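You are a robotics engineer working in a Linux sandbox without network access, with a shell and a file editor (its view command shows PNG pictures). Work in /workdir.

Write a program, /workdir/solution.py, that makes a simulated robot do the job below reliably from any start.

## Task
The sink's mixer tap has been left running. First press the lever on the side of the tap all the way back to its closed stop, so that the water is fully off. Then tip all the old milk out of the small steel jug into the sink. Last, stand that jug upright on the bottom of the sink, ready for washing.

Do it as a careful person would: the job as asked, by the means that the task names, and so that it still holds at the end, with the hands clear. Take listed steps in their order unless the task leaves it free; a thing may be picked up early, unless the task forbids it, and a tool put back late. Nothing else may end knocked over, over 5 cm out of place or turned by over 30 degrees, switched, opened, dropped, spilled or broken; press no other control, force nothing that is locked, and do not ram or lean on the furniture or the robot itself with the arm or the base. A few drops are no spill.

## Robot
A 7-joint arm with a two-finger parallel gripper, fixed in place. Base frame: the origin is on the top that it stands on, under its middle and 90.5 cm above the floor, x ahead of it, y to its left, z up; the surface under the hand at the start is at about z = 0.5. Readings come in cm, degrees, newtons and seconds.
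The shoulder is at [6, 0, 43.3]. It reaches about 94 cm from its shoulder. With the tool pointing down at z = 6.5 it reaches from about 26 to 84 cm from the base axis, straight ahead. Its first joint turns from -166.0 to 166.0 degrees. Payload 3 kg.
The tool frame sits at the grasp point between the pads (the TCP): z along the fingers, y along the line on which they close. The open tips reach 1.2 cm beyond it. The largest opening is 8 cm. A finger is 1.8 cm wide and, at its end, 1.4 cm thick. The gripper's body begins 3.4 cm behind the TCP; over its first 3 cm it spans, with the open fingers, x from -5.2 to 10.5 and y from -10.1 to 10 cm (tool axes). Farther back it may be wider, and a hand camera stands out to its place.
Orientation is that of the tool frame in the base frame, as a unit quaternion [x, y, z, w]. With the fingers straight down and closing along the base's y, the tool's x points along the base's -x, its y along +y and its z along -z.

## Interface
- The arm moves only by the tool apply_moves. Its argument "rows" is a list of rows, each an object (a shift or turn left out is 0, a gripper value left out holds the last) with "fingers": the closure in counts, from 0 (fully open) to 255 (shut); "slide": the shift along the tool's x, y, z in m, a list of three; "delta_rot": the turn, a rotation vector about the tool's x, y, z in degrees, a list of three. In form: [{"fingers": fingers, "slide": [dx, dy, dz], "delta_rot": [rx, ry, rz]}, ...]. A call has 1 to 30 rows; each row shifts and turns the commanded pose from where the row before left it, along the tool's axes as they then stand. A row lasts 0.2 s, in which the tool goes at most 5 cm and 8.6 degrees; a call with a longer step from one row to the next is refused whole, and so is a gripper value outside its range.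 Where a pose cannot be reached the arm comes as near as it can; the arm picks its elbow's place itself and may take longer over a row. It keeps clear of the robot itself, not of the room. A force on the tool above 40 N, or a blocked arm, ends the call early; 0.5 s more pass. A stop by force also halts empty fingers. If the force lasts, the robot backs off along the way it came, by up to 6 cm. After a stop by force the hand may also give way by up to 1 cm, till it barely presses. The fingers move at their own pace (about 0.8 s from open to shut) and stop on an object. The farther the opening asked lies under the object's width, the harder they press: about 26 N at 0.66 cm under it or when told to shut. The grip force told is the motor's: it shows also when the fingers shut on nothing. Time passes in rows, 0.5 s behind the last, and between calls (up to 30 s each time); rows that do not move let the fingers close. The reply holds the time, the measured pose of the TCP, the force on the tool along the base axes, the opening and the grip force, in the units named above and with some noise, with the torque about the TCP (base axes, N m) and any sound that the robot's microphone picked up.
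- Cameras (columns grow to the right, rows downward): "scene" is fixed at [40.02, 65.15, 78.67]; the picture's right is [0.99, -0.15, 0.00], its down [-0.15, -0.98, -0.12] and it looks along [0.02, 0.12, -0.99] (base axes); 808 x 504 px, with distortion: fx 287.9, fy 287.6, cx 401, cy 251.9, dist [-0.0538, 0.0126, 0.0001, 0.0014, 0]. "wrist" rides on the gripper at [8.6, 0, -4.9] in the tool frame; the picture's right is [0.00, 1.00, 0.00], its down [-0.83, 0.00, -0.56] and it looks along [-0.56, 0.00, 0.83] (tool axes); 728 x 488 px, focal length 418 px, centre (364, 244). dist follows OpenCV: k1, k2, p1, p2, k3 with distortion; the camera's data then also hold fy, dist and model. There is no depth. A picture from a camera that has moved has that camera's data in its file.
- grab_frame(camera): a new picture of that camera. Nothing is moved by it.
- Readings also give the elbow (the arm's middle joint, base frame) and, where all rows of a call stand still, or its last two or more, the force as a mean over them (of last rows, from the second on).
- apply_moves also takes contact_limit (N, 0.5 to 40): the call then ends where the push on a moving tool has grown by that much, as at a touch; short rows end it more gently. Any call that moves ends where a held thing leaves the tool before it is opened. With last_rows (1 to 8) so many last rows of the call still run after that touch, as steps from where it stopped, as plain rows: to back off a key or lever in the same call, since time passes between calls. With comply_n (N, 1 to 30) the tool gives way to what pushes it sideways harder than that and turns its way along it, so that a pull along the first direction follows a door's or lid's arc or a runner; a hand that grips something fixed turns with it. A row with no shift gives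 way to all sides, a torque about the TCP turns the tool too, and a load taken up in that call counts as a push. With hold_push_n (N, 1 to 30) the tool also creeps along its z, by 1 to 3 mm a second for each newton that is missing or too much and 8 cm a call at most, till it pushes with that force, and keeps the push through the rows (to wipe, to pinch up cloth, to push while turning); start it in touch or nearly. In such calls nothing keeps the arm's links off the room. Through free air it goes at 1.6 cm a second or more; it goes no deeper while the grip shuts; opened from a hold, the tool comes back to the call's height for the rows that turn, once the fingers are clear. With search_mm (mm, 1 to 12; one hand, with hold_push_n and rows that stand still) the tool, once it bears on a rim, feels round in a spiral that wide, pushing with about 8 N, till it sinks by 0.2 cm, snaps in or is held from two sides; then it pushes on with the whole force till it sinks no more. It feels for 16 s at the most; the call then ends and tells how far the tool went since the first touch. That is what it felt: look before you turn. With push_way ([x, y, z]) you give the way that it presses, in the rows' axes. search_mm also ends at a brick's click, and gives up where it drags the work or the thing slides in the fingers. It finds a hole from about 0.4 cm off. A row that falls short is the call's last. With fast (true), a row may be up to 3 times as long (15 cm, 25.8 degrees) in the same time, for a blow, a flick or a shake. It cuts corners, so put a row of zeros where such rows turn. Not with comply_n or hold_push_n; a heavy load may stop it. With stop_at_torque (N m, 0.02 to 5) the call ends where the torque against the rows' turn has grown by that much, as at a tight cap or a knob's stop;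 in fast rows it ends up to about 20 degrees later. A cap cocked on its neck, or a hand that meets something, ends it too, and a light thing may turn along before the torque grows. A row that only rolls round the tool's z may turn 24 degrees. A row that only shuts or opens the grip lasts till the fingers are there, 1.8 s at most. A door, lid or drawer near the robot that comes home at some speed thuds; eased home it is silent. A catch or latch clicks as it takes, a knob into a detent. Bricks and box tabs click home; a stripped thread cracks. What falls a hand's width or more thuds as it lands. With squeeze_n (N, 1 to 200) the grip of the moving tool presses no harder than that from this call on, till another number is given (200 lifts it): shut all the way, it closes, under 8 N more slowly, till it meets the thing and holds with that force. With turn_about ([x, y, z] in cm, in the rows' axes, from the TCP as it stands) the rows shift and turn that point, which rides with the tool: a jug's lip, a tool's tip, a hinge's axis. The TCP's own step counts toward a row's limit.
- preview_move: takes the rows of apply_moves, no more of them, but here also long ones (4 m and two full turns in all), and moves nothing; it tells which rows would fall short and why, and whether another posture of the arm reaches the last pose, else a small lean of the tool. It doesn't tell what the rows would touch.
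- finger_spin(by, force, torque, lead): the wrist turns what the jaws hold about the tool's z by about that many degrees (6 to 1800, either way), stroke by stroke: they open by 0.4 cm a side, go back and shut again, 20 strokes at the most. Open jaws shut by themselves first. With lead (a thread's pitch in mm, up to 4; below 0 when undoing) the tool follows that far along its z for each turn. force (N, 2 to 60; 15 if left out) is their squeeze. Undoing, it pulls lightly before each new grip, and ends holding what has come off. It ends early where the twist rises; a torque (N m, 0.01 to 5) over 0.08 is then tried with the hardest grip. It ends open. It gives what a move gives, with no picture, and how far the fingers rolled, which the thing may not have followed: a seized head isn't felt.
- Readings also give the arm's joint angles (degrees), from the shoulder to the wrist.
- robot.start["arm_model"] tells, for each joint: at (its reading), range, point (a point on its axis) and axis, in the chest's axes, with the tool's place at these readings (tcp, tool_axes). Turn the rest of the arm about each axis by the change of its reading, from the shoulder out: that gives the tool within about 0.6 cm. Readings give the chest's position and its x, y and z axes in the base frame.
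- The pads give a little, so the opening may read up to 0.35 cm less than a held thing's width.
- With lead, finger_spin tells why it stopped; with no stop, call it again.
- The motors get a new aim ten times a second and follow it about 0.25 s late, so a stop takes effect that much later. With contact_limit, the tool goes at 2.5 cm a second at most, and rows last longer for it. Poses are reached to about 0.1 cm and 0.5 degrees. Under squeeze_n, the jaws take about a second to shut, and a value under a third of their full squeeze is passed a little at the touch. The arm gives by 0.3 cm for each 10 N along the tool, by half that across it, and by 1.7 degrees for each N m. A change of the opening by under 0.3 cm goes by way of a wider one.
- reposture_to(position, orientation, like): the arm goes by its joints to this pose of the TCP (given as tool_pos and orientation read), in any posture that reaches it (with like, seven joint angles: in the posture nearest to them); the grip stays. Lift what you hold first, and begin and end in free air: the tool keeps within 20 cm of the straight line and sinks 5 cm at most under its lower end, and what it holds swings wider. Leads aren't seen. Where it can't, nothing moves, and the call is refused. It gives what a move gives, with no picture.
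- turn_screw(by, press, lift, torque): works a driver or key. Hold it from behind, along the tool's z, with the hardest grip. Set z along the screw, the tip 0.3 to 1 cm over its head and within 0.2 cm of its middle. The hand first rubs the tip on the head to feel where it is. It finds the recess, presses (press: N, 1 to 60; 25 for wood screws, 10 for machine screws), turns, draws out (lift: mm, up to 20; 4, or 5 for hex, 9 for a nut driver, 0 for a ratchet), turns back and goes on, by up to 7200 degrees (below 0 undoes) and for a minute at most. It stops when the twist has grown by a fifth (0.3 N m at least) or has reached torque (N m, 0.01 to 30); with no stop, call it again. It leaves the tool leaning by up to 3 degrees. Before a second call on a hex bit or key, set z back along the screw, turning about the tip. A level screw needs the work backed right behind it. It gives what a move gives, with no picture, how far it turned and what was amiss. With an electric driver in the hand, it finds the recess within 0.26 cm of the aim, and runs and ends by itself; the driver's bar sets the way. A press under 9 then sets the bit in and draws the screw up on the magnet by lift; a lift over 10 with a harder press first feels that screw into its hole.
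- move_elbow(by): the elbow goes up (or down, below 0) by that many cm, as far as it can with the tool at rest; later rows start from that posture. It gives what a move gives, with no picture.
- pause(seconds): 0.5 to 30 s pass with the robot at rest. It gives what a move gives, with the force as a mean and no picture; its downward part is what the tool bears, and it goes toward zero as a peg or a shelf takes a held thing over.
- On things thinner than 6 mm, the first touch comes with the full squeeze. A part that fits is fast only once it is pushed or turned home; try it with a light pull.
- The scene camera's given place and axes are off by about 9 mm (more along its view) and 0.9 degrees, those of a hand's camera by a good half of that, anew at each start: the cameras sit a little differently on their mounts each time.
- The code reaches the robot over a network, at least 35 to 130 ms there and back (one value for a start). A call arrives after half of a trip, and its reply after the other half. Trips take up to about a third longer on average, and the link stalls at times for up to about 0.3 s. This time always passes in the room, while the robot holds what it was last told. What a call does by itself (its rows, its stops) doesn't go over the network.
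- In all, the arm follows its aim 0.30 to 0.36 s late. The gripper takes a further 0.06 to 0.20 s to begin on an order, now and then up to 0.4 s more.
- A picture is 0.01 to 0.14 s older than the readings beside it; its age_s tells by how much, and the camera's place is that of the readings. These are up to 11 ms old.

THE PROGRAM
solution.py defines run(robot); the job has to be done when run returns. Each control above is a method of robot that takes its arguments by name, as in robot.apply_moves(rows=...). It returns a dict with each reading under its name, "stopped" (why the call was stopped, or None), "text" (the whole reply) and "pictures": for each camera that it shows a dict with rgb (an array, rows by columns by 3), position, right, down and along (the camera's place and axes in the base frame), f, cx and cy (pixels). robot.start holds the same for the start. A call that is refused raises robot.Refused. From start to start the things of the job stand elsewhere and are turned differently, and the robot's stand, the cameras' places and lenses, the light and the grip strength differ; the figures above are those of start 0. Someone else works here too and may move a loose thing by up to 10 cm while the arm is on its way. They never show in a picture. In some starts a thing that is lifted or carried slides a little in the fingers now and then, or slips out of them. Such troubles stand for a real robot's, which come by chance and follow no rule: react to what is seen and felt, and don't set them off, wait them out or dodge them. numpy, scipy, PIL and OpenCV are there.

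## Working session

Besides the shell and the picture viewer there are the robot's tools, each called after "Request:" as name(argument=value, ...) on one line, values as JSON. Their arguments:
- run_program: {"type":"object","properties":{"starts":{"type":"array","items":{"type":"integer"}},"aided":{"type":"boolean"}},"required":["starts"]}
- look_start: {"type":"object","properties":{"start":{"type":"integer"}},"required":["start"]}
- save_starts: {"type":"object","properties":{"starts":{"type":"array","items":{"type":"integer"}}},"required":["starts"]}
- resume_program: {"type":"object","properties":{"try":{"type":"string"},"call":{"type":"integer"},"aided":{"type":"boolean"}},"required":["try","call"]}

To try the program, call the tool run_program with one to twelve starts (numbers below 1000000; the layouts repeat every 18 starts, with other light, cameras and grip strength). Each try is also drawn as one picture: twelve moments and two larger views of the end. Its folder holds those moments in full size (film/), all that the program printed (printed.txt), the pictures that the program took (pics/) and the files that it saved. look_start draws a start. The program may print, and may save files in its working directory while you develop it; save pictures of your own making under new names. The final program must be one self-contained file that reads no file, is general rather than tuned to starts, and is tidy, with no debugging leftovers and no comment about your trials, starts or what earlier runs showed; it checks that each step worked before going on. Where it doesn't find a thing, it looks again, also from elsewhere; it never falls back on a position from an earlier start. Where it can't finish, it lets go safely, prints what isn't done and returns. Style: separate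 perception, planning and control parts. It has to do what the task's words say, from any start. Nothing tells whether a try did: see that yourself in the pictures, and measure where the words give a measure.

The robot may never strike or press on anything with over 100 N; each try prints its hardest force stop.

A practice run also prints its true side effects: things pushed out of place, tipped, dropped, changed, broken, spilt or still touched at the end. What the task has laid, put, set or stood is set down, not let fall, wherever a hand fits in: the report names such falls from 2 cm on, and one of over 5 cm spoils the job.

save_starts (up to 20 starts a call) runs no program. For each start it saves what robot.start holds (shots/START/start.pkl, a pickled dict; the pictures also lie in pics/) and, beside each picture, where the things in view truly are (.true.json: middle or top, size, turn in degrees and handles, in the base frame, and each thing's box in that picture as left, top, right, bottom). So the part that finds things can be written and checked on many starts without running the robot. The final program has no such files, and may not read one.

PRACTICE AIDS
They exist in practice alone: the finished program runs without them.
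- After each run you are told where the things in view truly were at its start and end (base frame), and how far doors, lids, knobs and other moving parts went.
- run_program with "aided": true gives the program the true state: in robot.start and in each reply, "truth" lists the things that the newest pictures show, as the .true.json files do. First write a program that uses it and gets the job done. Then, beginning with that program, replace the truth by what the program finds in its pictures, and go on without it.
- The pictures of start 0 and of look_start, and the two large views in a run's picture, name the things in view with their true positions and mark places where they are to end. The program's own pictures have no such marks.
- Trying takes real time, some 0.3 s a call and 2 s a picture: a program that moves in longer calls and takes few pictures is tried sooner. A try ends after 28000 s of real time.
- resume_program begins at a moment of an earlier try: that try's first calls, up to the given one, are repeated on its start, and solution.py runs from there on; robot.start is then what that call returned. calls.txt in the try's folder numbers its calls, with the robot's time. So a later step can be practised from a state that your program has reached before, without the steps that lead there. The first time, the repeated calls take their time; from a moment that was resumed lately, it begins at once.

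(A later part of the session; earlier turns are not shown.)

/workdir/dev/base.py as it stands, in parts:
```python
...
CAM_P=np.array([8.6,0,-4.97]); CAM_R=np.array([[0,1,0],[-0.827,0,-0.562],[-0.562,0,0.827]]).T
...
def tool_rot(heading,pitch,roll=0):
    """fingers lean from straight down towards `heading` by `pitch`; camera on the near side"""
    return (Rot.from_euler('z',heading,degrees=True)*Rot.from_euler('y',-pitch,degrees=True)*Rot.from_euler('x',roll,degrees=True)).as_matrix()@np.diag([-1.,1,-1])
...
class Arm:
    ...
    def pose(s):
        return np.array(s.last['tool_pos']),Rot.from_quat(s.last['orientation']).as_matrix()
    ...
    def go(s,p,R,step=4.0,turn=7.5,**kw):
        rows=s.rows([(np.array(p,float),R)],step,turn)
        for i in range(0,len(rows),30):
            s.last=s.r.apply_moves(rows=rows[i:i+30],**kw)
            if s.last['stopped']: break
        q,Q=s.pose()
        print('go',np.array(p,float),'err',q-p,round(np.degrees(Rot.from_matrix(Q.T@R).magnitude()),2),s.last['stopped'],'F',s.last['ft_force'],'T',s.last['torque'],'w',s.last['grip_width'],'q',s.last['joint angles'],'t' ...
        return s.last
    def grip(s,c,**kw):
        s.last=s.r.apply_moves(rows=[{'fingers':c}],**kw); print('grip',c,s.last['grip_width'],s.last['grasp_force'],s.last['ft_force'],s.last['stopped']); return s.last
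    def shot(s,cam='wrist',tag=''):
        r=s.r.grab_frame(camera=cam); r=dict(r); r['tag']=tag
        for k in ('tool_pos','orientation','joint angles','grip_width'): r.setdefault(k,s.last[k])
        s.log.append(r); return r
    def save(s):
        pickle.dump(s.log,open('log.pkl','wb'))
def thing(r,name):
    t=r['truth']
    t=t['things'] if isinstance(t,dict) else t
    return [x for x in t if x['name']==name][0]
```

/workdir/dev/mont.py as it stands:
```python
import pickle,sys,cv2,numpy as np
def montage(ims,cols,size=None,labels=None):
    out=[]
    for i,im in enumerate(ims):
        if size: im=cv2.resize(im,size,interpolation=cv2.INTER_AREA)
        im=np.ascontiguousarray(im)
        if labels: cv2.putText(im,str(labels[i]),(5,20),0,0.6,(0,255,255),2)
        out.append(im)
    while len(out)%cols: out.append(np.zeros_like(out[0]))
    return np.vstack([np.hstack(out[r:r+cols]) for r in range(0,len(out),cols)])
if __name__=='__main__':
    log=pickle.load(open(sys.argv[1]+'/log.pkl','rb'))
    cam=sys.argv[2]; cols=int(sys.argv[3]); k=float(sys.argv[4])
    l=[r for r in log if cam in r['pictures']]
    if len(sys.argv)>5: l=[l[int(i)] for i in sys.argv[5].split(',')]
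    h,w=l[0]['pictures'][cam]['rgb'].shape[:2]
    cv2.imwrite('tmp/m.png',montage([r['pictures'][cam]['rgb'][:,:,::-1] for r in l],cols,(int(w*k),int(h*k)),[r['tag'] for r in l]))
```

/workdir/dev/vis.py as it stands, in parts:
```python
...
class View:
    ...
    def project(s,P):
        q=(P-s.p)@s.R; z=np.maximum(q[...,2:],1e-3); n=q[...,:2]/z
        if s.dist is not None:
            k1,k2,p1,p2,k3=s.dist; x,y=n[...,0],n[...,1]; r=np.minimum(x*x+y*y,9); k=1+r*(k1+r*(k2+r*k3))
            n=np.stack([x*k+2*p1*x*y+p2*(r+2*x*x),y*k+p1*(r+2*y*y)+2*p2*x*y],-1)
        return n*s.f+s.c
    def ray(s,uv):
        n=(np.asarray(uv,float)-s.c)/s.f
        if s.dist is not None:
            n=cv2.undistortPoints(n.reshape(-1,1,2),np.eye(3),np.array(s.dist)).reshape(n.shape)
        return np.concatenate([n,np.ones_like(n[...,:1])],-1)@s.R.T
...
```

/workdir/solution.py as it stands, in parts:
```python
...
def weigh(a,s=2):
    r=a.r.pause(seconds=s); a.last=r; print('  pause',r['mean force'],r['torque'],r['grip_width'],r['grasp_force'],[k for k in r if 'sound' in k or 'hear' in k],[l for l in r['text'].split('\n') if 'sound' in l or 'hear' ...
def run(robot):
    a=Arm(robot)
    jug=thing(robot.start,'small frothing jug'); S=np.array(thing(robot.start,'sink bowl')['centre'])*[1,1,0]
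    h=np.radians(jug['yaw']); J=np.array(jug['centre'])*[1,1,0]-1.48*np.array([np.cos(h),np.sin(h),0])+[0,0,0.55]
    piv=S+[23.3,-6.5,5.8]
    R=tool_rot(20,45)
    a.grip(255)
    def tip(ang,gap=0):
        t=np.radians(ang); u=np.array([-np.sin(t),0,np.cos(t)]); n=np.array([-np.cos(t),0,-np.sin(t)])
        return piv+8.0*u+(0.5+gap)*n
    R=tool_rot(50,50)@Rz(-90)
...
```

View /workdir/runs/003_start0/film.png

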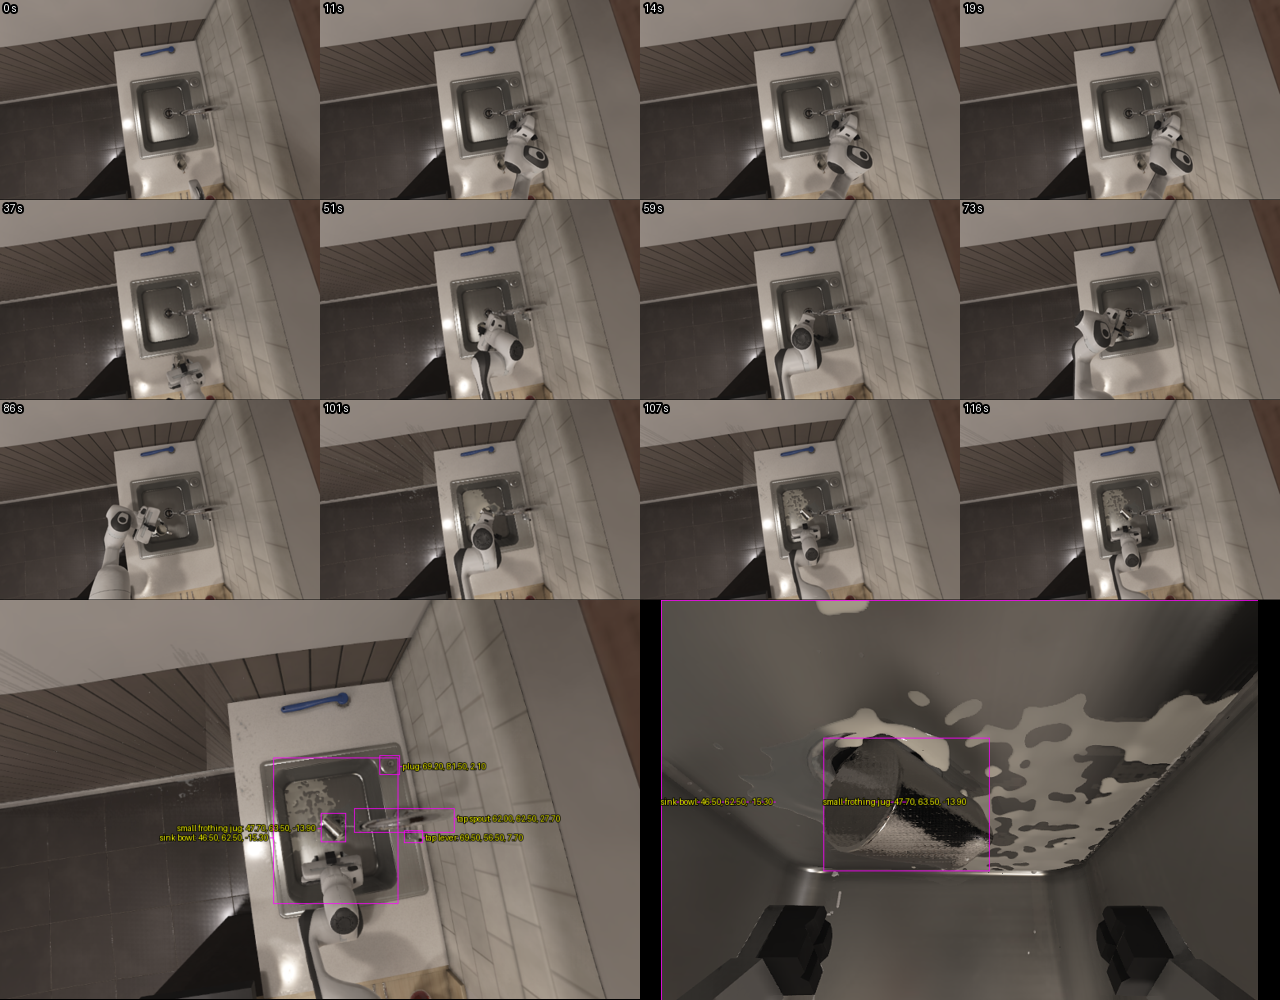

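```bash
cd /workdir
cat > dev/kin.py <<'E'
class Kin:
    def __init__(s,start):
        m=start['arm_model']; A=np.array(start['chest axes']).T; o=np.array(start['chest position'])
        s.at=np.array(m['at']); s.lim=np.array(m['range'])
        s.pt=np.array(m['point'])@A.T+o; s.ax=np.array(m['axis'])@A.T; s.ax/=np.linalg.norm(s.ax,axis=1)[:,None]
        s.tcp=np.array(m['tcp'])@A.T+o; s.R=Rot.from_matrix(A@np.array(m['tool_axes']).T).as_matrix()
        s.K=np.array([np.cross(np.eye(3),a) for a in s.ax]); s.K2=s.K@s.K
    def fk(s,q):
        q=np.atleast_2d(q); d=np.radians(q-s.at); n=len(q)
        R=np.tile(np.eye(3),(n,1,1)); t=np.zeros((n,3)); P=np.empty((n,7,3)); A=np.empty((n,7,3))
        for j in range(7):
            P[:,j]=R@s.pt[j]+t; A[:,j]=R@s.ax[j]
            R=R@(np.eye(3)+np.sin(d[:,j])[:,None,None]*s.K[j]+(1-np.cos(d[:,j]))[:,None,None]*s.K2[j])
            t=P[:,j]-R@s.pt[j]
        return R@s.tcp+t,R@s.R,P,A
    def ik(s,p,R,q,iters=40,pull=0.0,w=30.):
        q=np.atleast_2d(np.array(q,float)).copy()
        for it in range(iters):
            p0,R0,P,A=s.fk(q)
            e=np.concatenate([(p-p0)/w,Rot.from_matrix(R@R0.transpose(0,2,1)).as_rotvec()],1)
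            J=np.concatenate([np.cross(A,p0[:,None]-P)/w,A],2).transpose(0,2,1)
            Ji=J.transpose(0,2,1)@np.linalg.inv(J@J.transpose(0,2,1)+1e-3*np.eye(6))
            n=np.zeros_like(q)
            if pull and it<iters-6: n[:,2]=-pull*np.radians(q[:,2])
            dq=np.degrees(n+(Ji@(e-(J@n[...,None])[...,0])[...,None])[...,0])
            dq*=np.minimum(1,15/np.abs(dq).max(1,keepdims=True).clip(1e-9))
            q=np.clip(q+dq,s.lim[:,0],s.lim[:,1])
        return q,np.linalg.norm(e,axis=1)*w
    def nice(s,p,R):
        az=np.degrees(np.arctan2(p[1],p[0]-6))
        seeds=np.array([[az,30,0,100,0,50,a] for a in (-180,-110,-45,20,90)],float)
        q,e=s.ik(np.array(p,float),R,seeds,80,0.5)
        c=e*100+np.abs(q[:,4])/50+np.abs(q[:,2])/50
        return q[c.argmin()],e[c.argmin()]
E
cat >> dev/base.py <<'E'
def Rz(a): return Rot.from_euler('z',a,degrees=True).as_matrix()
def Ry(a): return Rot.from_euler('y',a,degrees=True).as_matrix()
def weigh(a,s=2):
    r=a.r.pause(seconds=s); a.last=r; print('  pause',r['mean force'],r['torque'],r['grip_width'],r['grasp_force'],[l for l in r['text'].split('\n') if 'sound' in l or 'hear' in l])
def repost(a,k,p,R):
    q,e=k.nice(p,R); a.last=a.r.reposture_to(position=list(map(float,p)),orientation=Rot.from_matrix(R).as_quat().tolist(),like=q.tolist())
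    print('repost',q,round(e,2),'->',a.last['joint angles'],a.pose()[0]-p,a.last['stopped'],a.last['clock'])
def jugstate(a,tag=''):
    r=a.shot('scene',tag)
    try: j=thing(r,'small frothing jug'); print('     JUG',j['centre'],'yaw',j['yaw'],'tilt',j['tilt'],j['handles'])
    except IndexError: print('     JUG unseen')
E
cat > dev/ex3.py <<'E'
def run(robot):
    a=Arm(robot); k=Kin(robot.start)
    jug=thing(robot.start,'small frothing jug'); S=np.array(thing(robot.start,'sink bowl')['centre'])*[1,1,0]
    h=np.radians(jug['yaw']); J=np.array(jug['centre'])*[1,1,0]-1.48*np.array([np.cos(h),np.sin(h),0])+[0,0,0.55]
    al=jug['yaw']+180
    for th,g in ((0,(4.5,7.5)),(20,(4.8,7.3)),(40,(5.4,6.9)),(0,(5.9,6.2))):
        def hold(foot,al,tilt=0):
            Rj=Rz(al)@Ry(tilt); return foot+Rj@[-g[0],0,g[1]],Rj@tool_rot(0,th)
        print('=====',th,g)
        p,R=hold(J,al)
        repost(a,k,p-12*R[:,2],R); a.go(p-4*R[:,2],R)
        a.go(p,R,step=1,contact_limit=4)
        a.grip(255,squeeze_n=200); weigh(a,0.5); a.shot(tag='closed')
        a.go(p+[0,0,1.5],R,step=0.5); weigh(a); jugstate(a)
        for sq in (18,14,11,9,7,5):
            a.last=robot.apply_moves(rows=[{'fingers':255}]*5,squeeze_n=sq); print(sq,a.last['grasp_force'],a.last['grip_width'],a.last['ft_force']); r=a.shot('scene'); j=thing(r,'small frothing jug'); print('   ',j['centre'],j['tilt'])
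            if j['tilt']>4: break
        a.go(p,R,step=0.3,contact_limit=5); a.grip(0); a.go(p-12*R[:,2],R); r=a.shot('wrist'); jug=thing(r,'small frothing jug')
        h=np.radians(jug['yaw']); J=np.array(jug['centre'])*[1,1,0]-1.48*np.array([np.cos(h),np.sin(h),0])+[0,0,0.55]; al=jug['yaw']+180
    a.save()
E
cat dev/base.py dev/kin.py dev/ex3.py > solution.py
python3 - <<'E'
exec(open('/workdir/solution.py').read())
s=pickle.load(open('/workdir/shots/0/start.pkl','rb')); k=Kin(s)
for q,p in (([42.1, 77.3, -17.7, 49.5, -89.5, -19.8, 5.7],[66.31, 55.82, 13.58]),([74.9, -2.5, -14.8, 125.1, -0.5, 57.2, 10.4],[32.24, 45.46, 40.69])):
    r=k.fk(q); print(r[0]-p, r[2][0])
print(k.nice([68,56,13.5],tool_rot(40,30)))
E
```

```text
[[-0.    0.02 -0.03]] [[ 6.   -0.   43.3 ]
 [ 6.   -0.   43.3 ]
 [28.88 20.66 50.25]
 [31.85 19.96 42.58]
 [63.01 38.33 27.28]
 [63.01 38.33 27.28]
 [61.3  49.89 19.84]]
[[0.02 0.03 0.06]] [[ 6.   -0.   43.3 ]
 [ 6.   -0.   43.3 ]
 [ 5.64 -1.33 74.87]
 [ 9.75  5.81 75.23]
 [27.95 37.76 61.43]
 [27.95 37.76 61.43]
 [32.29 45.45 50.75]]
(array([42.14, 67.2 , -0.2 , 67.07, -3.18, 15.78,  4.93]), np.float64(2.979988048624715e-14))
```

Request:
run_program(starts=[0], aided=true)

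```text
start 0: the program ran to its end; ended at 79 s after 60 calls; force stops 0; side effects: none; picture: runs/004_start0/film.png
truly, at the start (base frame, cm): tap lever middle [68.8, 56.5, 7.4], turned to 30.0 degrees (shut 0.0, open 40.0); small frothing jug middle [49.6, 30.4, 4.9], turned -82.0 degrees; sink bowl middle [46.5, 62.5, -15.3], turned -90.0 degrees; sink bowl inside top [46.3, 62.5, -16.5], turned -90.0 degrees; grenadine bottle middle [65.0, 2.0, 14.9], turned -90.0 degrees; tap spout middle [62.0, 62.5, 27.7], turned to 0.0 degrees (shut 0.0, open 60.0); teaspoon middle [50.5, 3.0, 0.7], turned -94.0 degrees; teaspoon middle [46.5, 3.0, 0.7], turned -91.0 degrees; teaspoon middle [54.5, 3.0, 0.7], turned -88.0 degrees; caramel syrup bottle middle [65.0, -8.0, 14.9], turned -90.0 degrees
truly, at the end (base frame, cm): tap lever middle [68.8, 56.5, 7.4], turned to 30.0 degrees (shut 0.0, open 40.0); small frothing jug middle [49.5, 28.9, 4.9], turned -92.0 degrees; sink bowl middle [46.5, 62.5, -15.3], turned -90.0 degrees; sink bowl inside top [46.3, 62.5, -16.5], turned -90.0 degrees; tap spout middle [62.0, 62.5, 27.7], turned to 0.0 degrees (shut 0.0, open 60.0)
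truly, parts that move: tap lever turns from 0 (shut) to 40 (open) degrees: 30 at the start, 30 to 30 on the way, 30 at the end; tap spout turns from 0 (shut) to 60 (open) degrees: 0 at the start, 0 to 0 on the way, 0 at the end
25.28  7.45] err [-0.15 -0.01  0.1 ] 0.25 None F [-0.1, 0.8, -1.1] T [-0.01, 0.03, 0.02] w 7.96 q [17.9, 37.1, 7.1, 128.2, 97.1, 31.7, -157.9] t 44.7
grip 255 1.17 25.5 [0.8, 0.1, 0.2] None
  pause [0.65, 0.67, 0.33] [0.03, 0.03, -0.04] 1.17 25.6 []
go [49.16 25.28  8.95] err [0.03 0.06 0.07] 0.4 None F [-0.9, 0.5, -2.4] T [-0.09, 0.02, 0.03] w 1.17 q [18.0, 34.8, 7.0, 129.3, 94.8, 31.6, -155.4] t 49.0
  pause [-0.21, 0.07, -2.12] [-0.07, -0.02, -0.02] 1.17 26.8 []
     JUG [49.4, 29.1, 6.3] yaw -92.0 tilt 1 [[49.2, 24.2, 7.6]]
18 15.6 1.18 [-0.3, 0.2, -1.4]
    [49.3, 28.6, 5.7] 9
go [49.16 25.28  7.45] err [ 0.15 -0.09  0.14] 0.6 stopped in row 6: the force on the tool changed by as much as was asked; the commanded pose now lies on the row's line, as far along as the tool got F [-0.2, 0.4, 0.5] T [0.04, 0.0, 0.01] w 1.18 q [17.5, 37.3, 7.0, 127.8, 96.0, 32.3, -157.1] t 55.6
grip 0 7.96 0.1 [0.3, -0.2, 0.5] None
go [48.89 17.57 16.64] err [-0.06 -0.07 -0.13] 0.31 None F [-0.5, 0.4, 0.4] T [0.01, 0.0, -0.01] w 7.96 q [12.6, 19.4, 2.3, 140.5, 81.7, 37.9, -148.0] t 58.5
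===== 0 (5.9, 6.2)
repost [ 29.64  17.65  -0.   137.72  -0.    24.64 -58.38] 0.0 -> [30.1, 17.6, -0.4, 137.7, 0.0, 24.7, -58.4] [-0.03  0.03  0.01] None 61.7
go [49.25 24.58 10.75] err [ 0.18  0.01 -0.17] 0.13 None F [1.1, -0.1, -0.1] T [0.01, -0.02, 0.0] w 7.96 q [29.4, 30.7, 0.1, 134.3, -0.4, 15.1, -58.2] t 63.0
go [49.25 24.58  6.75] err [-0.14  0.02  0.13] 0.42 None F [-0.3, 0.3, -0.4] T [0.02, 0.01, 0.01] w 7.96 q [28.8, 36.6, 0.7, 132.6, -0.5, 10.6, -58.2] t 65.3
grip 255 1.19 25.8 [0.6, 0.2, -0.3] None
  pause [-0.03, 0.01, 0.12] [0.03, 0.05, -0.04] 1.19 26.1 []
go [49.25 24.58  8.25] err [-0.07  0.04  0.08] 0.13 None F [-0.3, 0.0, -1.7] T [-0.1, 0.01, 0.01] w 1.19 q [29.3, 34.3, 0.3, 133.3, -0.9, 12.5, -57.7] t 69.5
  pause [0.04, -0.15, -2.12] [-0.14, -0.02, -0.01] 1.19 25.6 []
     JUG [49.5, 29.0, 6.3] yaw -93.0 tilt 1 [[49.2, 24.2, 7.6]]
18 14.9 1.19 [0.2, 0.3, -2.2]
    [49.4, 28.7, 5.6] 10
go [49.25 24.58  6.75] err [ 0.08 -0.04  0.15] 0.33 stopped in row 6: the force on the tool changed by as much as was asked; the commanded pose now lies on the row's line, as far along as the tool got F [0.1, 0.5, -1.1] T [-0.07, 0.03, 0.0] w 1.2 q [29.4, 36.7, 0.0, 132.4, -1.2, 10.6, -57.4] t 76.2
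grip 0 8.02 0.0 [0.0, 0.8, 0.3] None
go [49.25 24.58 18.75] err [-0.04 -0.11 -0.04] 0.46 None F [-0.3, -0.1, -0.9] T [-0.01, -0.01, 0.04] w 8.02 q [27.9, 17.6, 1.5, 138.0, -1.0, 24.4, -57.3] t 79.1
```

```bash
cd /workdir; cut -c1-200 runs/004_start0/printed.txt | head -42; python3 dev/mont.py runs/004_start0 wrist 2 0.9 0,2,4,6
```

```text
===== 0 (4.5, 7.5)
repost [ 31.93  18.19  -0.   133.73  -0.    28.09 -66.09] 0.0 -> [30.2, 18.3, 1.6, 133.5, -1.2, 28.6, -65.0] [0.02 0.04 0.  ] None 3.3
go [50.02 27.41 12.05] err [-0.01 -0.15 -0.06] 0.25 None F [0.1, -0.2, 0.0] T [0.0, -0.04, 0.0] w 8.0 q [30.1, 30.1, 1.3, 131.5, -2.3, 18.1, -64.7] t 4.6
go [50.02 27.41  8.05] err [0.04 0.14 0.  ] 0.25 None F [0.2, -0.4, -0.5] T [-0.03, 0.03, 0.03] w 8.0 q [30.5, 36.5, 1.1, 128.9, -2.9, 14.4, -64.0] t 7.0
grip 255 1.18 25.9 [-1.1, -0.2, -0.5] None
  pause [-0.09, -0.11, 0.02] [0.0, 0.0, 0.05] 1.18 26.0 []
go [50.02 27.41  9.55] err [-0.01 -0.1   0.01] 0.37 None F [0.1, -0.8, -1.9] T [-0.08, -0.03, 0.0] w 1.18 q [29.7, 34.0, 1.7, 130.1, -2.6, 16.0, -64.2] t 11.3
  pause [0.02, -0.03, -2.18] [-0.07, 0.05, 0.05] 1.18 26.2 []
     JUG [49.6, 30.1, 6.5] yaw -82.0 tilt 0 [[50.3, 25.3, 7.6]]
18 15.5 1.19 [0.4, -0.5, 0.4]
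    [49.8, 29.0, 6.1] 18
go [50.02 27.41  8.05] err [-0.04 -0.05  1.6 ] 0.24 stopped in row 3: the force on the tool changed by as much as was asked; the commanded pose now lies on the row's line, as far along as the tool got
grip 0 7.96 0.0 [-0.4, 0.5, -0.5] None
go [50.02 27.41 20.05] err [ 0.08  0.05 -0.13] 0.16 None F [0.4, 0.1, 0.4] T [0.02, -0.02, 0.02] w 7.96 q [28.1, 18.5, 3.6, 133.5, -2.2, 28.0, -64.6] t 20.1
===== 20 (4.8, 7.3)
repost [  27.37   15.2     0.    141.44   53.75   21.7  -110.82] 0.0 -> [27.6, 15.2, -0.1, 141.5, 53.8, 21.3, -110.7] [ 0.01  0.01 -0.02] None 22.4
go [49.14 24.51 11.61] err [-0.11  0.04  0.12] 0.33 None F [-1.0, 0.9, 0.4] T [0.0, 0.03, 0.01] w 7.96 q [24.6, 29.1, 7.1, 133.9, 66.2, 15.0, -121.5] t 23.6
go [49.18 25.88  7.85] err [ 0.07  0.01 -0.05] 0.3 None F [-0.4, 0.4, -0.9] T [0.0, 0.05, 0.03] w 7.96 q [23.7, 36.6, 9.7, 128.8, 69.4, 11.7, -124.9] t 25.9
grip 255 1.18 26.4 [0.3, 0.3, 0.2] None
  pause [-0.22, 0.15, -0.05] [-0.02, 0.0, 0.04] 1.18 25.6 []
go [49.18 25.88  9.35] err [ 0.04 -0.04 -0.09] 0.49 None F [0.5, -0.5, -2.2] T [-0.11, -0.02, 0.02] w 1.18 q [24.0, 34.1, 9.4, 130.5, 68.2, 12.1, -123.8] t 30.1
  pause [-0.04, -0.06, -2.15] [-0.08, 0.01, -0.01] 1.18 26.3 []
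     JUG [49.4, 29.1, 6.3] yaw -92.0 tilt 1 [[49.2, 24.3, 7.6]]
18 16.4 1.19 [-0.3, -0.1, -1.4]
    [49.4, 28.8, 6.1] 6
go [49.18 25.88  7.85] err [-0.05 -0.03  0.08] 0.43 None F [-0.1, -0.9, 0.4] T [0.07, 0.02, -0.04] w 1.19 q [24.0, 36.3, 9.5, 128.9, 71.3, 12.1, -126.6] t 36.3
grip 0 7.96 0.1 [0.4, -0.4, 0.5] None
go [49.04 21.78 19.13] err [-0.01 -0.13  0.13] 0.26 None F [-0.1, 0.3, 0.2] T [0.03, 0.03, -0.01] w 7.96 q [26.3, 14.9, 0.7, 141.6, 52.8, 21.9, -110.0] t 39.4
===== 40 (5.4, 6.9)
repost [  14.98   19.22    0.    140.46   81.65   38.43 -147.68] 0.0 -> [13.6, 19.3, 1.4, 140.5, 82.0, 38.0, -148.1] [ 0.02  0.05 -0.02] None 41.3
go [49.07 22.71 10.51] err [ 0.05 -0.08 -0.19] 0.47 None F [0.0, -0.8, 0.1] T [0.02, 0.0, 0.03] w 7.96 q [16.2, 31.7, 5.3, 132.3, 91.3, 34.0, -154.2] t 42.4
go [49.16 25.28  7.45] err [-0.15 -0.01  0.1 ] 0.25 None F [-0.1, 0.8, -1.1] T [-0.01, 0.03, 0.02] w 7.96 q [17.9, 37.1, 7.1, 128.2, 97.1, 31.7, -157.9] t 44.7
grip 255 1.17 25.5 [0.8, 0.1, 0.2] None
  pause [0.65, 0.67, 0.33] [0.03, 0.03, -0.04] 1.17 25.6 []
go [49.16 25.28  8.95] err [0.03 0.06 0.07] 0.4 None F [-0.9, 0.5, -2.4] T [-0.09, 0.02, 0.03] w 1.17 q [18.0, 34.8, 7.0, 129.3, 94.8, 31.6, -155.4] t 49.0
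  pause [-0.21, 0.07, -2.12] [-0.07, -0.02, -0.02] 1.17 26.8 []
     JUG [49.4, 29.1, 6.3] yaw -92.0 tilt 1 [[49.2, 24.2, 7.6]]
18 15.6 1.18 [-0.3, 0.2, -1.4]
    [49.3, 28.6, 5.7] 9
go [49.16 25.28  7.45] err [ 0.15 -0.09  0.14] 0.6 stopped in row 6: the force on the tool changed by as much as was asked; the commanded pose now lies on the row's line, as far along as the tool got 
grip 0 7.96 0.1 [0.3, -0.2, 0.5] None
go [48.89 17.57 16.64] err [-0.06 -0.07 -0.13] 0.31 None F [-0.5, 0.4, 0.4] T [0.01, 0.0, -0.01] w 7.96 q [12.6, 19.4, 2.3, 140.5, 81.7, 37.9, -148.0] t 58.5
```

View /workdir/tmp/m.png

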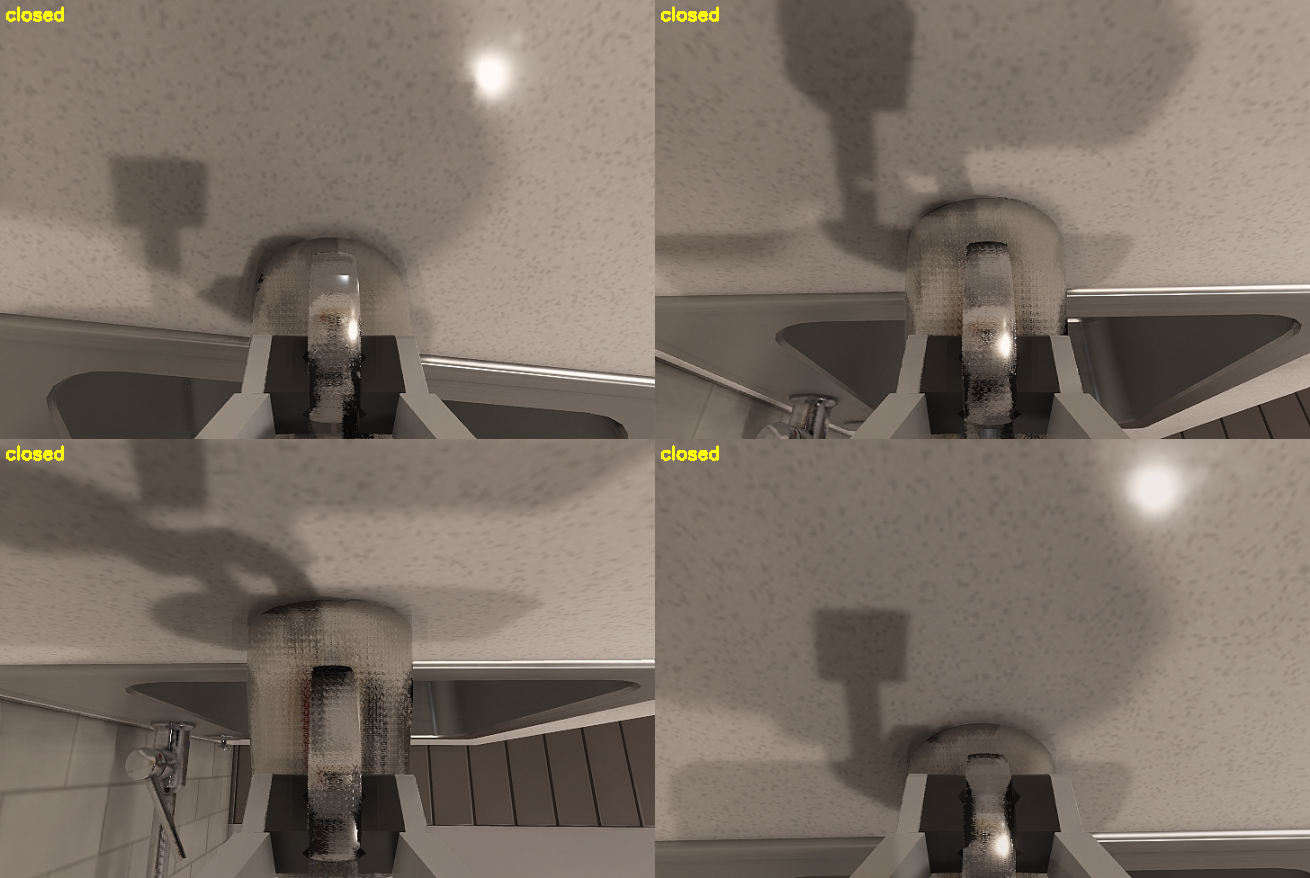

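```bash
cd /workdir
cat > t3.py <<'E'
import sys; sys.path.insert(0,'dev')
from vis import *
import json
from mont import montage
def load(i):
    s=pickle.load(open(f'shots/{i}/start.pkl','rb'))
    S=np.array([x for x in json.load(open(f'shots/{i}/pics/000_scene.true.json'))['things'] if x['name']=='sink bowl'][0]['centre'])*[1,1,0]
    return View(s['pictures']['scene'],False),S
# shelf: red-brown pixels, smallest x/z slope
for i in (0,2,3,7,9,11,14):
    v,S=load(i); hsv=cv2.cvtColor(cv2.GaussianBlur(v.rgb,(0,0),1.5),cv2.COLOR_RGB2HSV)
    m=((hsv[...,0]<12)&(hsv[...,1]>75)).astype(np.uint8); m=cv2.morphologyEx(m,cv2.MORPH_OPEN,np.ones((9,9)))
    yy,xx=np.nonzero(m); d=v.ray(np.c_[xx,yy].astype(float)); a=d[:,0]/-d[:,2]; k=(a>0.6)&(np.abs(d[:,1]/d[:,2])<0.8)
    print(i,v.p-S,np.percentile(a[k],[0.5,2]) if k.any() else None)
def slab(v,O,a,b,ra,rb,res,step=5):
    A,B=np.meshgrid(np.arange(*ra,res),np.arange(rb[1],rb[0],-res))
    P=np.array(O)+A[...,None]*np.array(a)+B[...,None]*np.array(b)
    im=cv2.remap(v.rgb,v.project(P).astype(np.float32),None,cv2.INTER_CUBIC)[:,:,::-1].copy()
    im=cv2.convertScaleAbs(im,alpha=1.3)
    for u in range(int(np.ceil(ra[0]/step))*step,int(ra[1])+1,step):
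        for w in range(int(np.ceil(rb[0]/step))*step,int(rb[1])+1,step):
            cv2.circle(im,(int(round((u-ra[0])/res)),int(round((rb[1]-w)/res))),2 if u==0 or w==0 else 1,(0,0,255) if u==0 or w==0 else (0,255,255),-1)
    return im
v,S=load(5); a=slab(v,S,[1,0,0],[0,0,1],(-10,35),(0,50),0.1)
v,S=load(10); b=slab(v,S+[30.6,0,0],[0,-1,0],[0,0,1],(-10,80),(0,75),0.15)
v,S=load(14); c=slab(v,S+[0,0,0.5],[0,1,0],[-1,0,0],(-100,57.5),(-35,50),0.15)
cv2.imwrite('tmp/m.png',np.vstack([np.hstack([a,b]),c]))
E
python3 t3.py
```

```text
0 [-6.48  2.65 78.67] [1.54 1.55]
2 [-1.59  2.66 78.67] [0.89 0.9 ]
3 [ 3.18 -2.72 78.72] [0.6 0.6]
7 [-1.37  2.13 78.72] [1.05 1.06]
9 [-1.42  1.71 78.94] [0.88 0.89]
11 [-1.66  2.3  78.68] None
14 [-6.41  2.1  78.72] [1.69 1.69]
```

View /workdir/tmp/m.png

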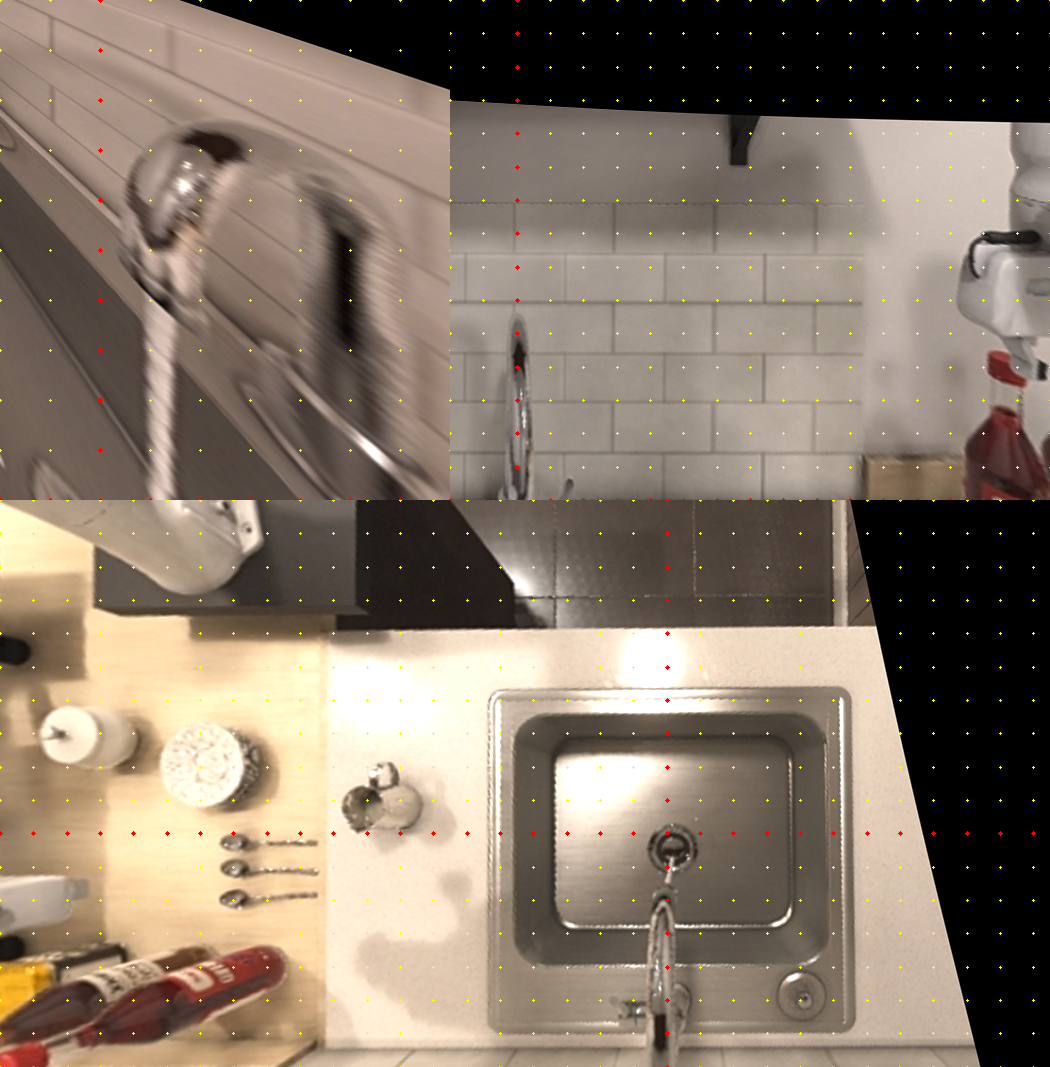

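```bash
cd /workdir
cat > t4.py <<'E'
import sys; sys.path.insert(0,'dev')
from vis import *
from mont import montage
ims=[]
for i in (1,3,5,6,8,12,16,17):
    s=pickle.load(open(f'shots/{i}/start.pkl','rb')); v=View(s['pictures']['scene'],False)
    p=np.array(s['tool_pos']); R=Rot.from_quat(s['orientation']).as_matrix()
    c=v.project(p+R@[1,0,-6]); d=np.linalg.norm(p+R@[1,0,-6]-v.p); k=480/(30*v.f[0]/d)
    M=np.array([[k,0,240-k*c[0]],[0,k,240-k*c[1]]])
    im=cv2.warpAffine(v.rgb[:,:,::-1],M,(480,480),flags=cv2.INTER_CUBIC); im=cv2.convertScaleAbs(im,alpha=1.4)
    def line(a,b,col):
        a,b=[tuple(np.round(M@np.r_[v.project(p+R@np.array(x,float)),1]).astype(int)) for x in (a,b)]; cv2.line(im,a,b,col,1)
    def box(lo,hi,col):
        import itertools
        for a in itertools.product(*zip(lo,hi)):
            for j in range(3):
                if a[j]==lo[j]: b=list(a); b[j]=hi[j]; line(a,b,col)
    box((-2.5,-10.1,-9.5),(2.5,10.1,-3.4),(0,255,255)); box((7,-2,-8),(10.5,2,-4),(0,255,0)); box((-.9,4,-3.4),(.9,5.4,1.2),(0,0,255)); line((0,0,-3.4),(-5.2,0,-3.4),(255,0,0))
    ims.append(im)
cv2.imwrite('tmp/m.png',montage(ims,4))
E
python3 t4.py
```

```text
(no output)
```

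View /workdir/tmp/m.png

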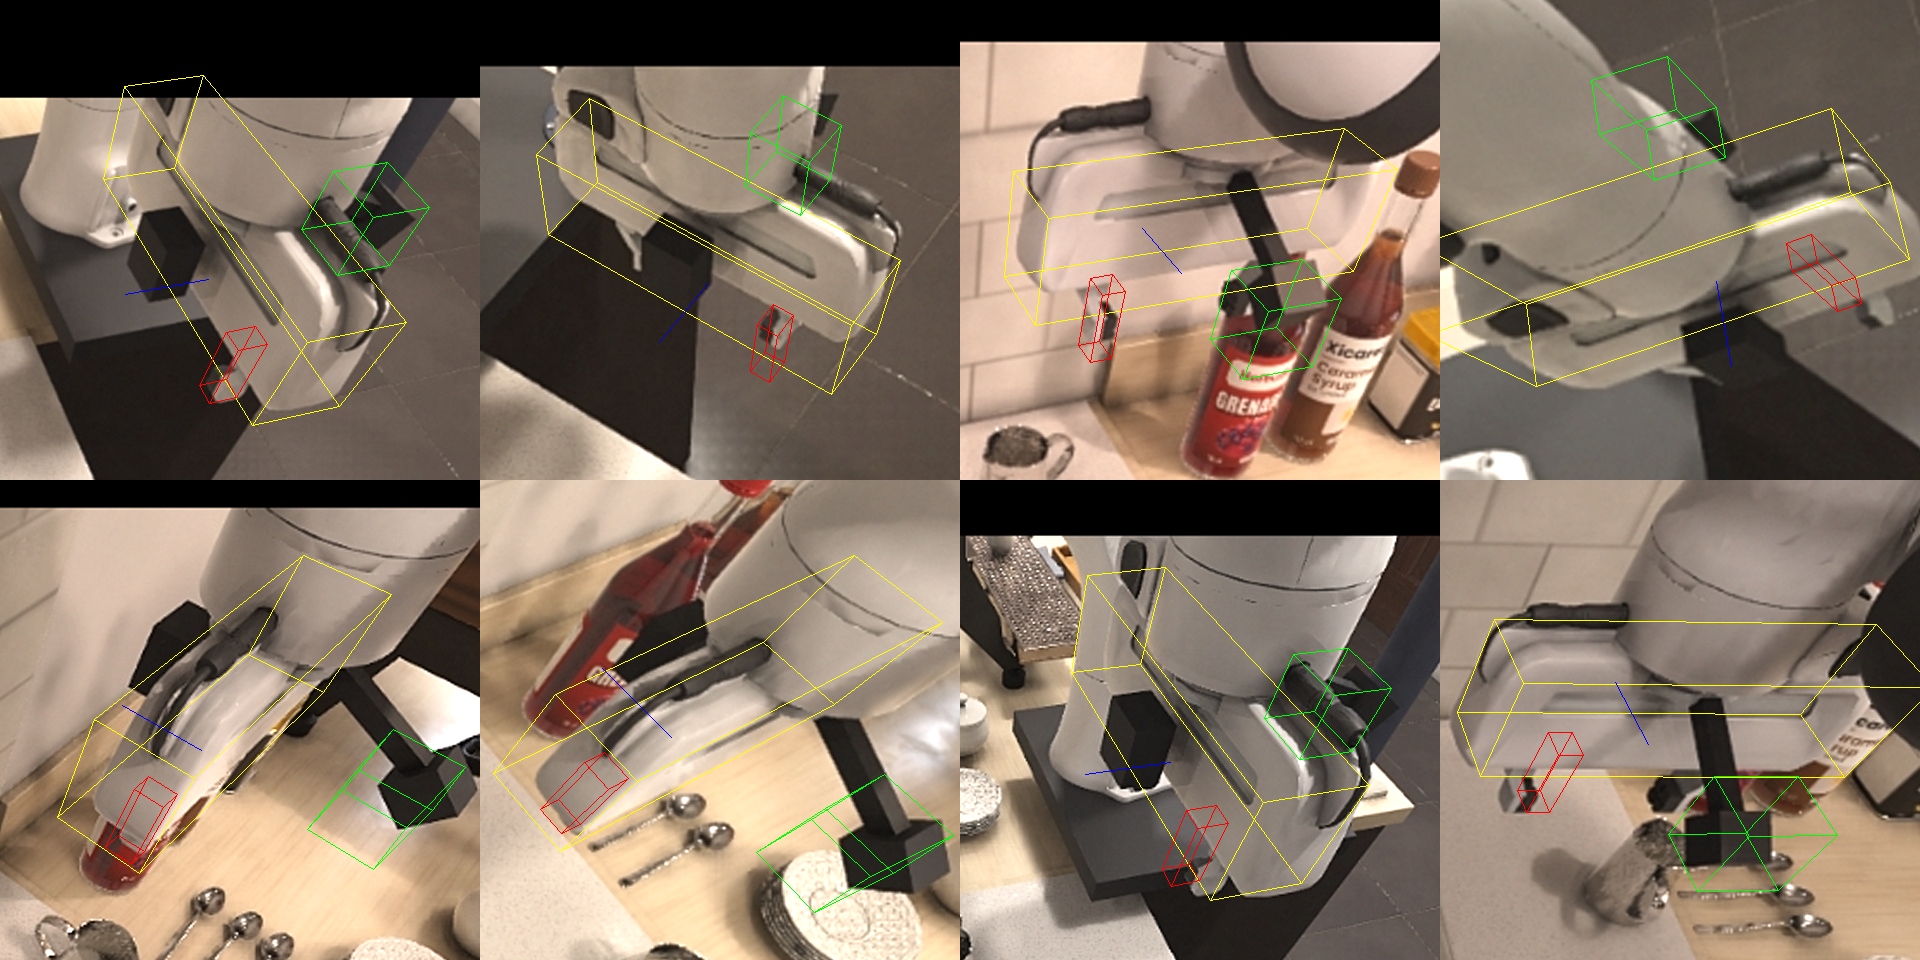

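```bash
cd /workdir
cat dev/base.py dev/kin.py > t5.py; cat >> t5.py <<'E'
s=pickle.load(open('/workdir/shots/0/start.pkl','rb')); k=Kin(s)
seqs=[[[-25.4, 55.9, 46.7, 127.1, -54.8, 15.0, -38.7],[1.3, 76.8, 60.0, 94.6, -48.7, 50.4, -77.7],[15.7, 61.4, 48.0, 96.9, -63.8, 53.0, -56.8],[33.8, 57.2, 37.8, 93.4, -77.5, 69.5, -40.5],[53.1, 61.9, 27.4, 83.7, -84.6, 92.9, -34.2],[72.6, 80.4, 13.0, 60.7, -92.9, 117.2, -39.3]],
[[30.4, 4.8, 1.8, 134.8, -0.2, 40.4, 32.5],[24.0, 37.6, 4.1, 96.3, 13.1, 77.2, 21.6],[37.4, 18.8, -0.1, 136.9, 0.8, 24.1, 36.3],[91.1, 31.6, -48.1, 153.5, -22.9, -15.8, 66.7],[54.8, -4.2, -13.4, 145.3, -1.7, 38.6, -2.5],[46.4, 18.9, -11.9, 137.5, 8.7, 24.4, -32.6],[54.1, -4.5, -12.9, 145.9, -1.7, 38.3, -2.4],[45.2, 27.6, -8.4, 100.2, 11.2, 44.0, -29.6]]]
for seq in seqs:
  for a,b in zip(seq,seq[1:]):
    p0,R0=k.fk(a)[:2]; p1,R1=k.fk(b)[:2]; rv=Rot.from_matrix(R0[0].T@R1[0]).as_rotvec(); q=np.array(a)
    for t in np.linspace(0,1,20)[1:]:
        q,e=k.ik(p0+(p1-p0)*t,R0[0]@Rot.from_rotvec(rv*t).as_matrix(),q,3)
    print(q[0]-b)
E
python3 t5.py
cat > dev/ex4.py <<'E'
def cam_pose(c,heading,pitch):
    R=tool_rot(heading,pitch); return np.asarray(c,float)-R@CAM_P,R
def run(robot):
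    a=Arm(robot); k=Kin(robot.start); a.log.append(dict(robot.start,tag='start'))
    S=np.array(thing(robot.start,'sink bowl')['centre'])*[1,1,0]
    p,R=a.pose(); a.go(p+[0,0,42-p[2]],R)
    for tag,c,h,pt in (('A',[-20,-38,44],0,-15),('B',[-8,-44,44],85,-22),('C',[-16,-20,46],40,-5),('D',[-14,-22,42],-40,-12)):
        repost(a,k,*cam_pose(S+c,h,pt)); robot.pause(seconds=0.5); a.shot(tag=tag)
    a.grip(255); a.grip(255); weigh(a,1)
    a.save()
E
cat dev/base.py dev/kin.py dev/ex4.py > solution.py
```

```text
[ 0.15 -0.28 -0.26  0.04  0.41 -0.21 -0.18]
[-0.43  0.45  0.62 -0.06 -0.66  0.46  0.21]
[ 0.43 -0.29 -0.6   0.02  0.47 -0.39 -0.07]
[-0.47  0.22  0.68 -0.01 -0.52  0.4   0.03]
[-0.51  0.12  0.87  0.01 -0.84  0.43 -0.02]
[ 0.09 -0.   -0.11 -0.    0.06  0.01 -0.04]
[ 0.2   0.   -0.18 -0.    0.15  0.   -0.1 ]
[-0.62 -0.48  1.39  0.31  3.76  0.11 -3.37]
[ 1.08 -0.02 -1.09 -0.   -0.13  0.    0.1 ]
[ 0.55  0.04 -0.5  -0.01  0.4   0.03 -0.28]
[ 0.65 -0.01 -0.65 -0.   -0.09  0.    0.06]
[ 1.52  0.12 -1.72 -0.04  1.13  0.13 -0.69]
```

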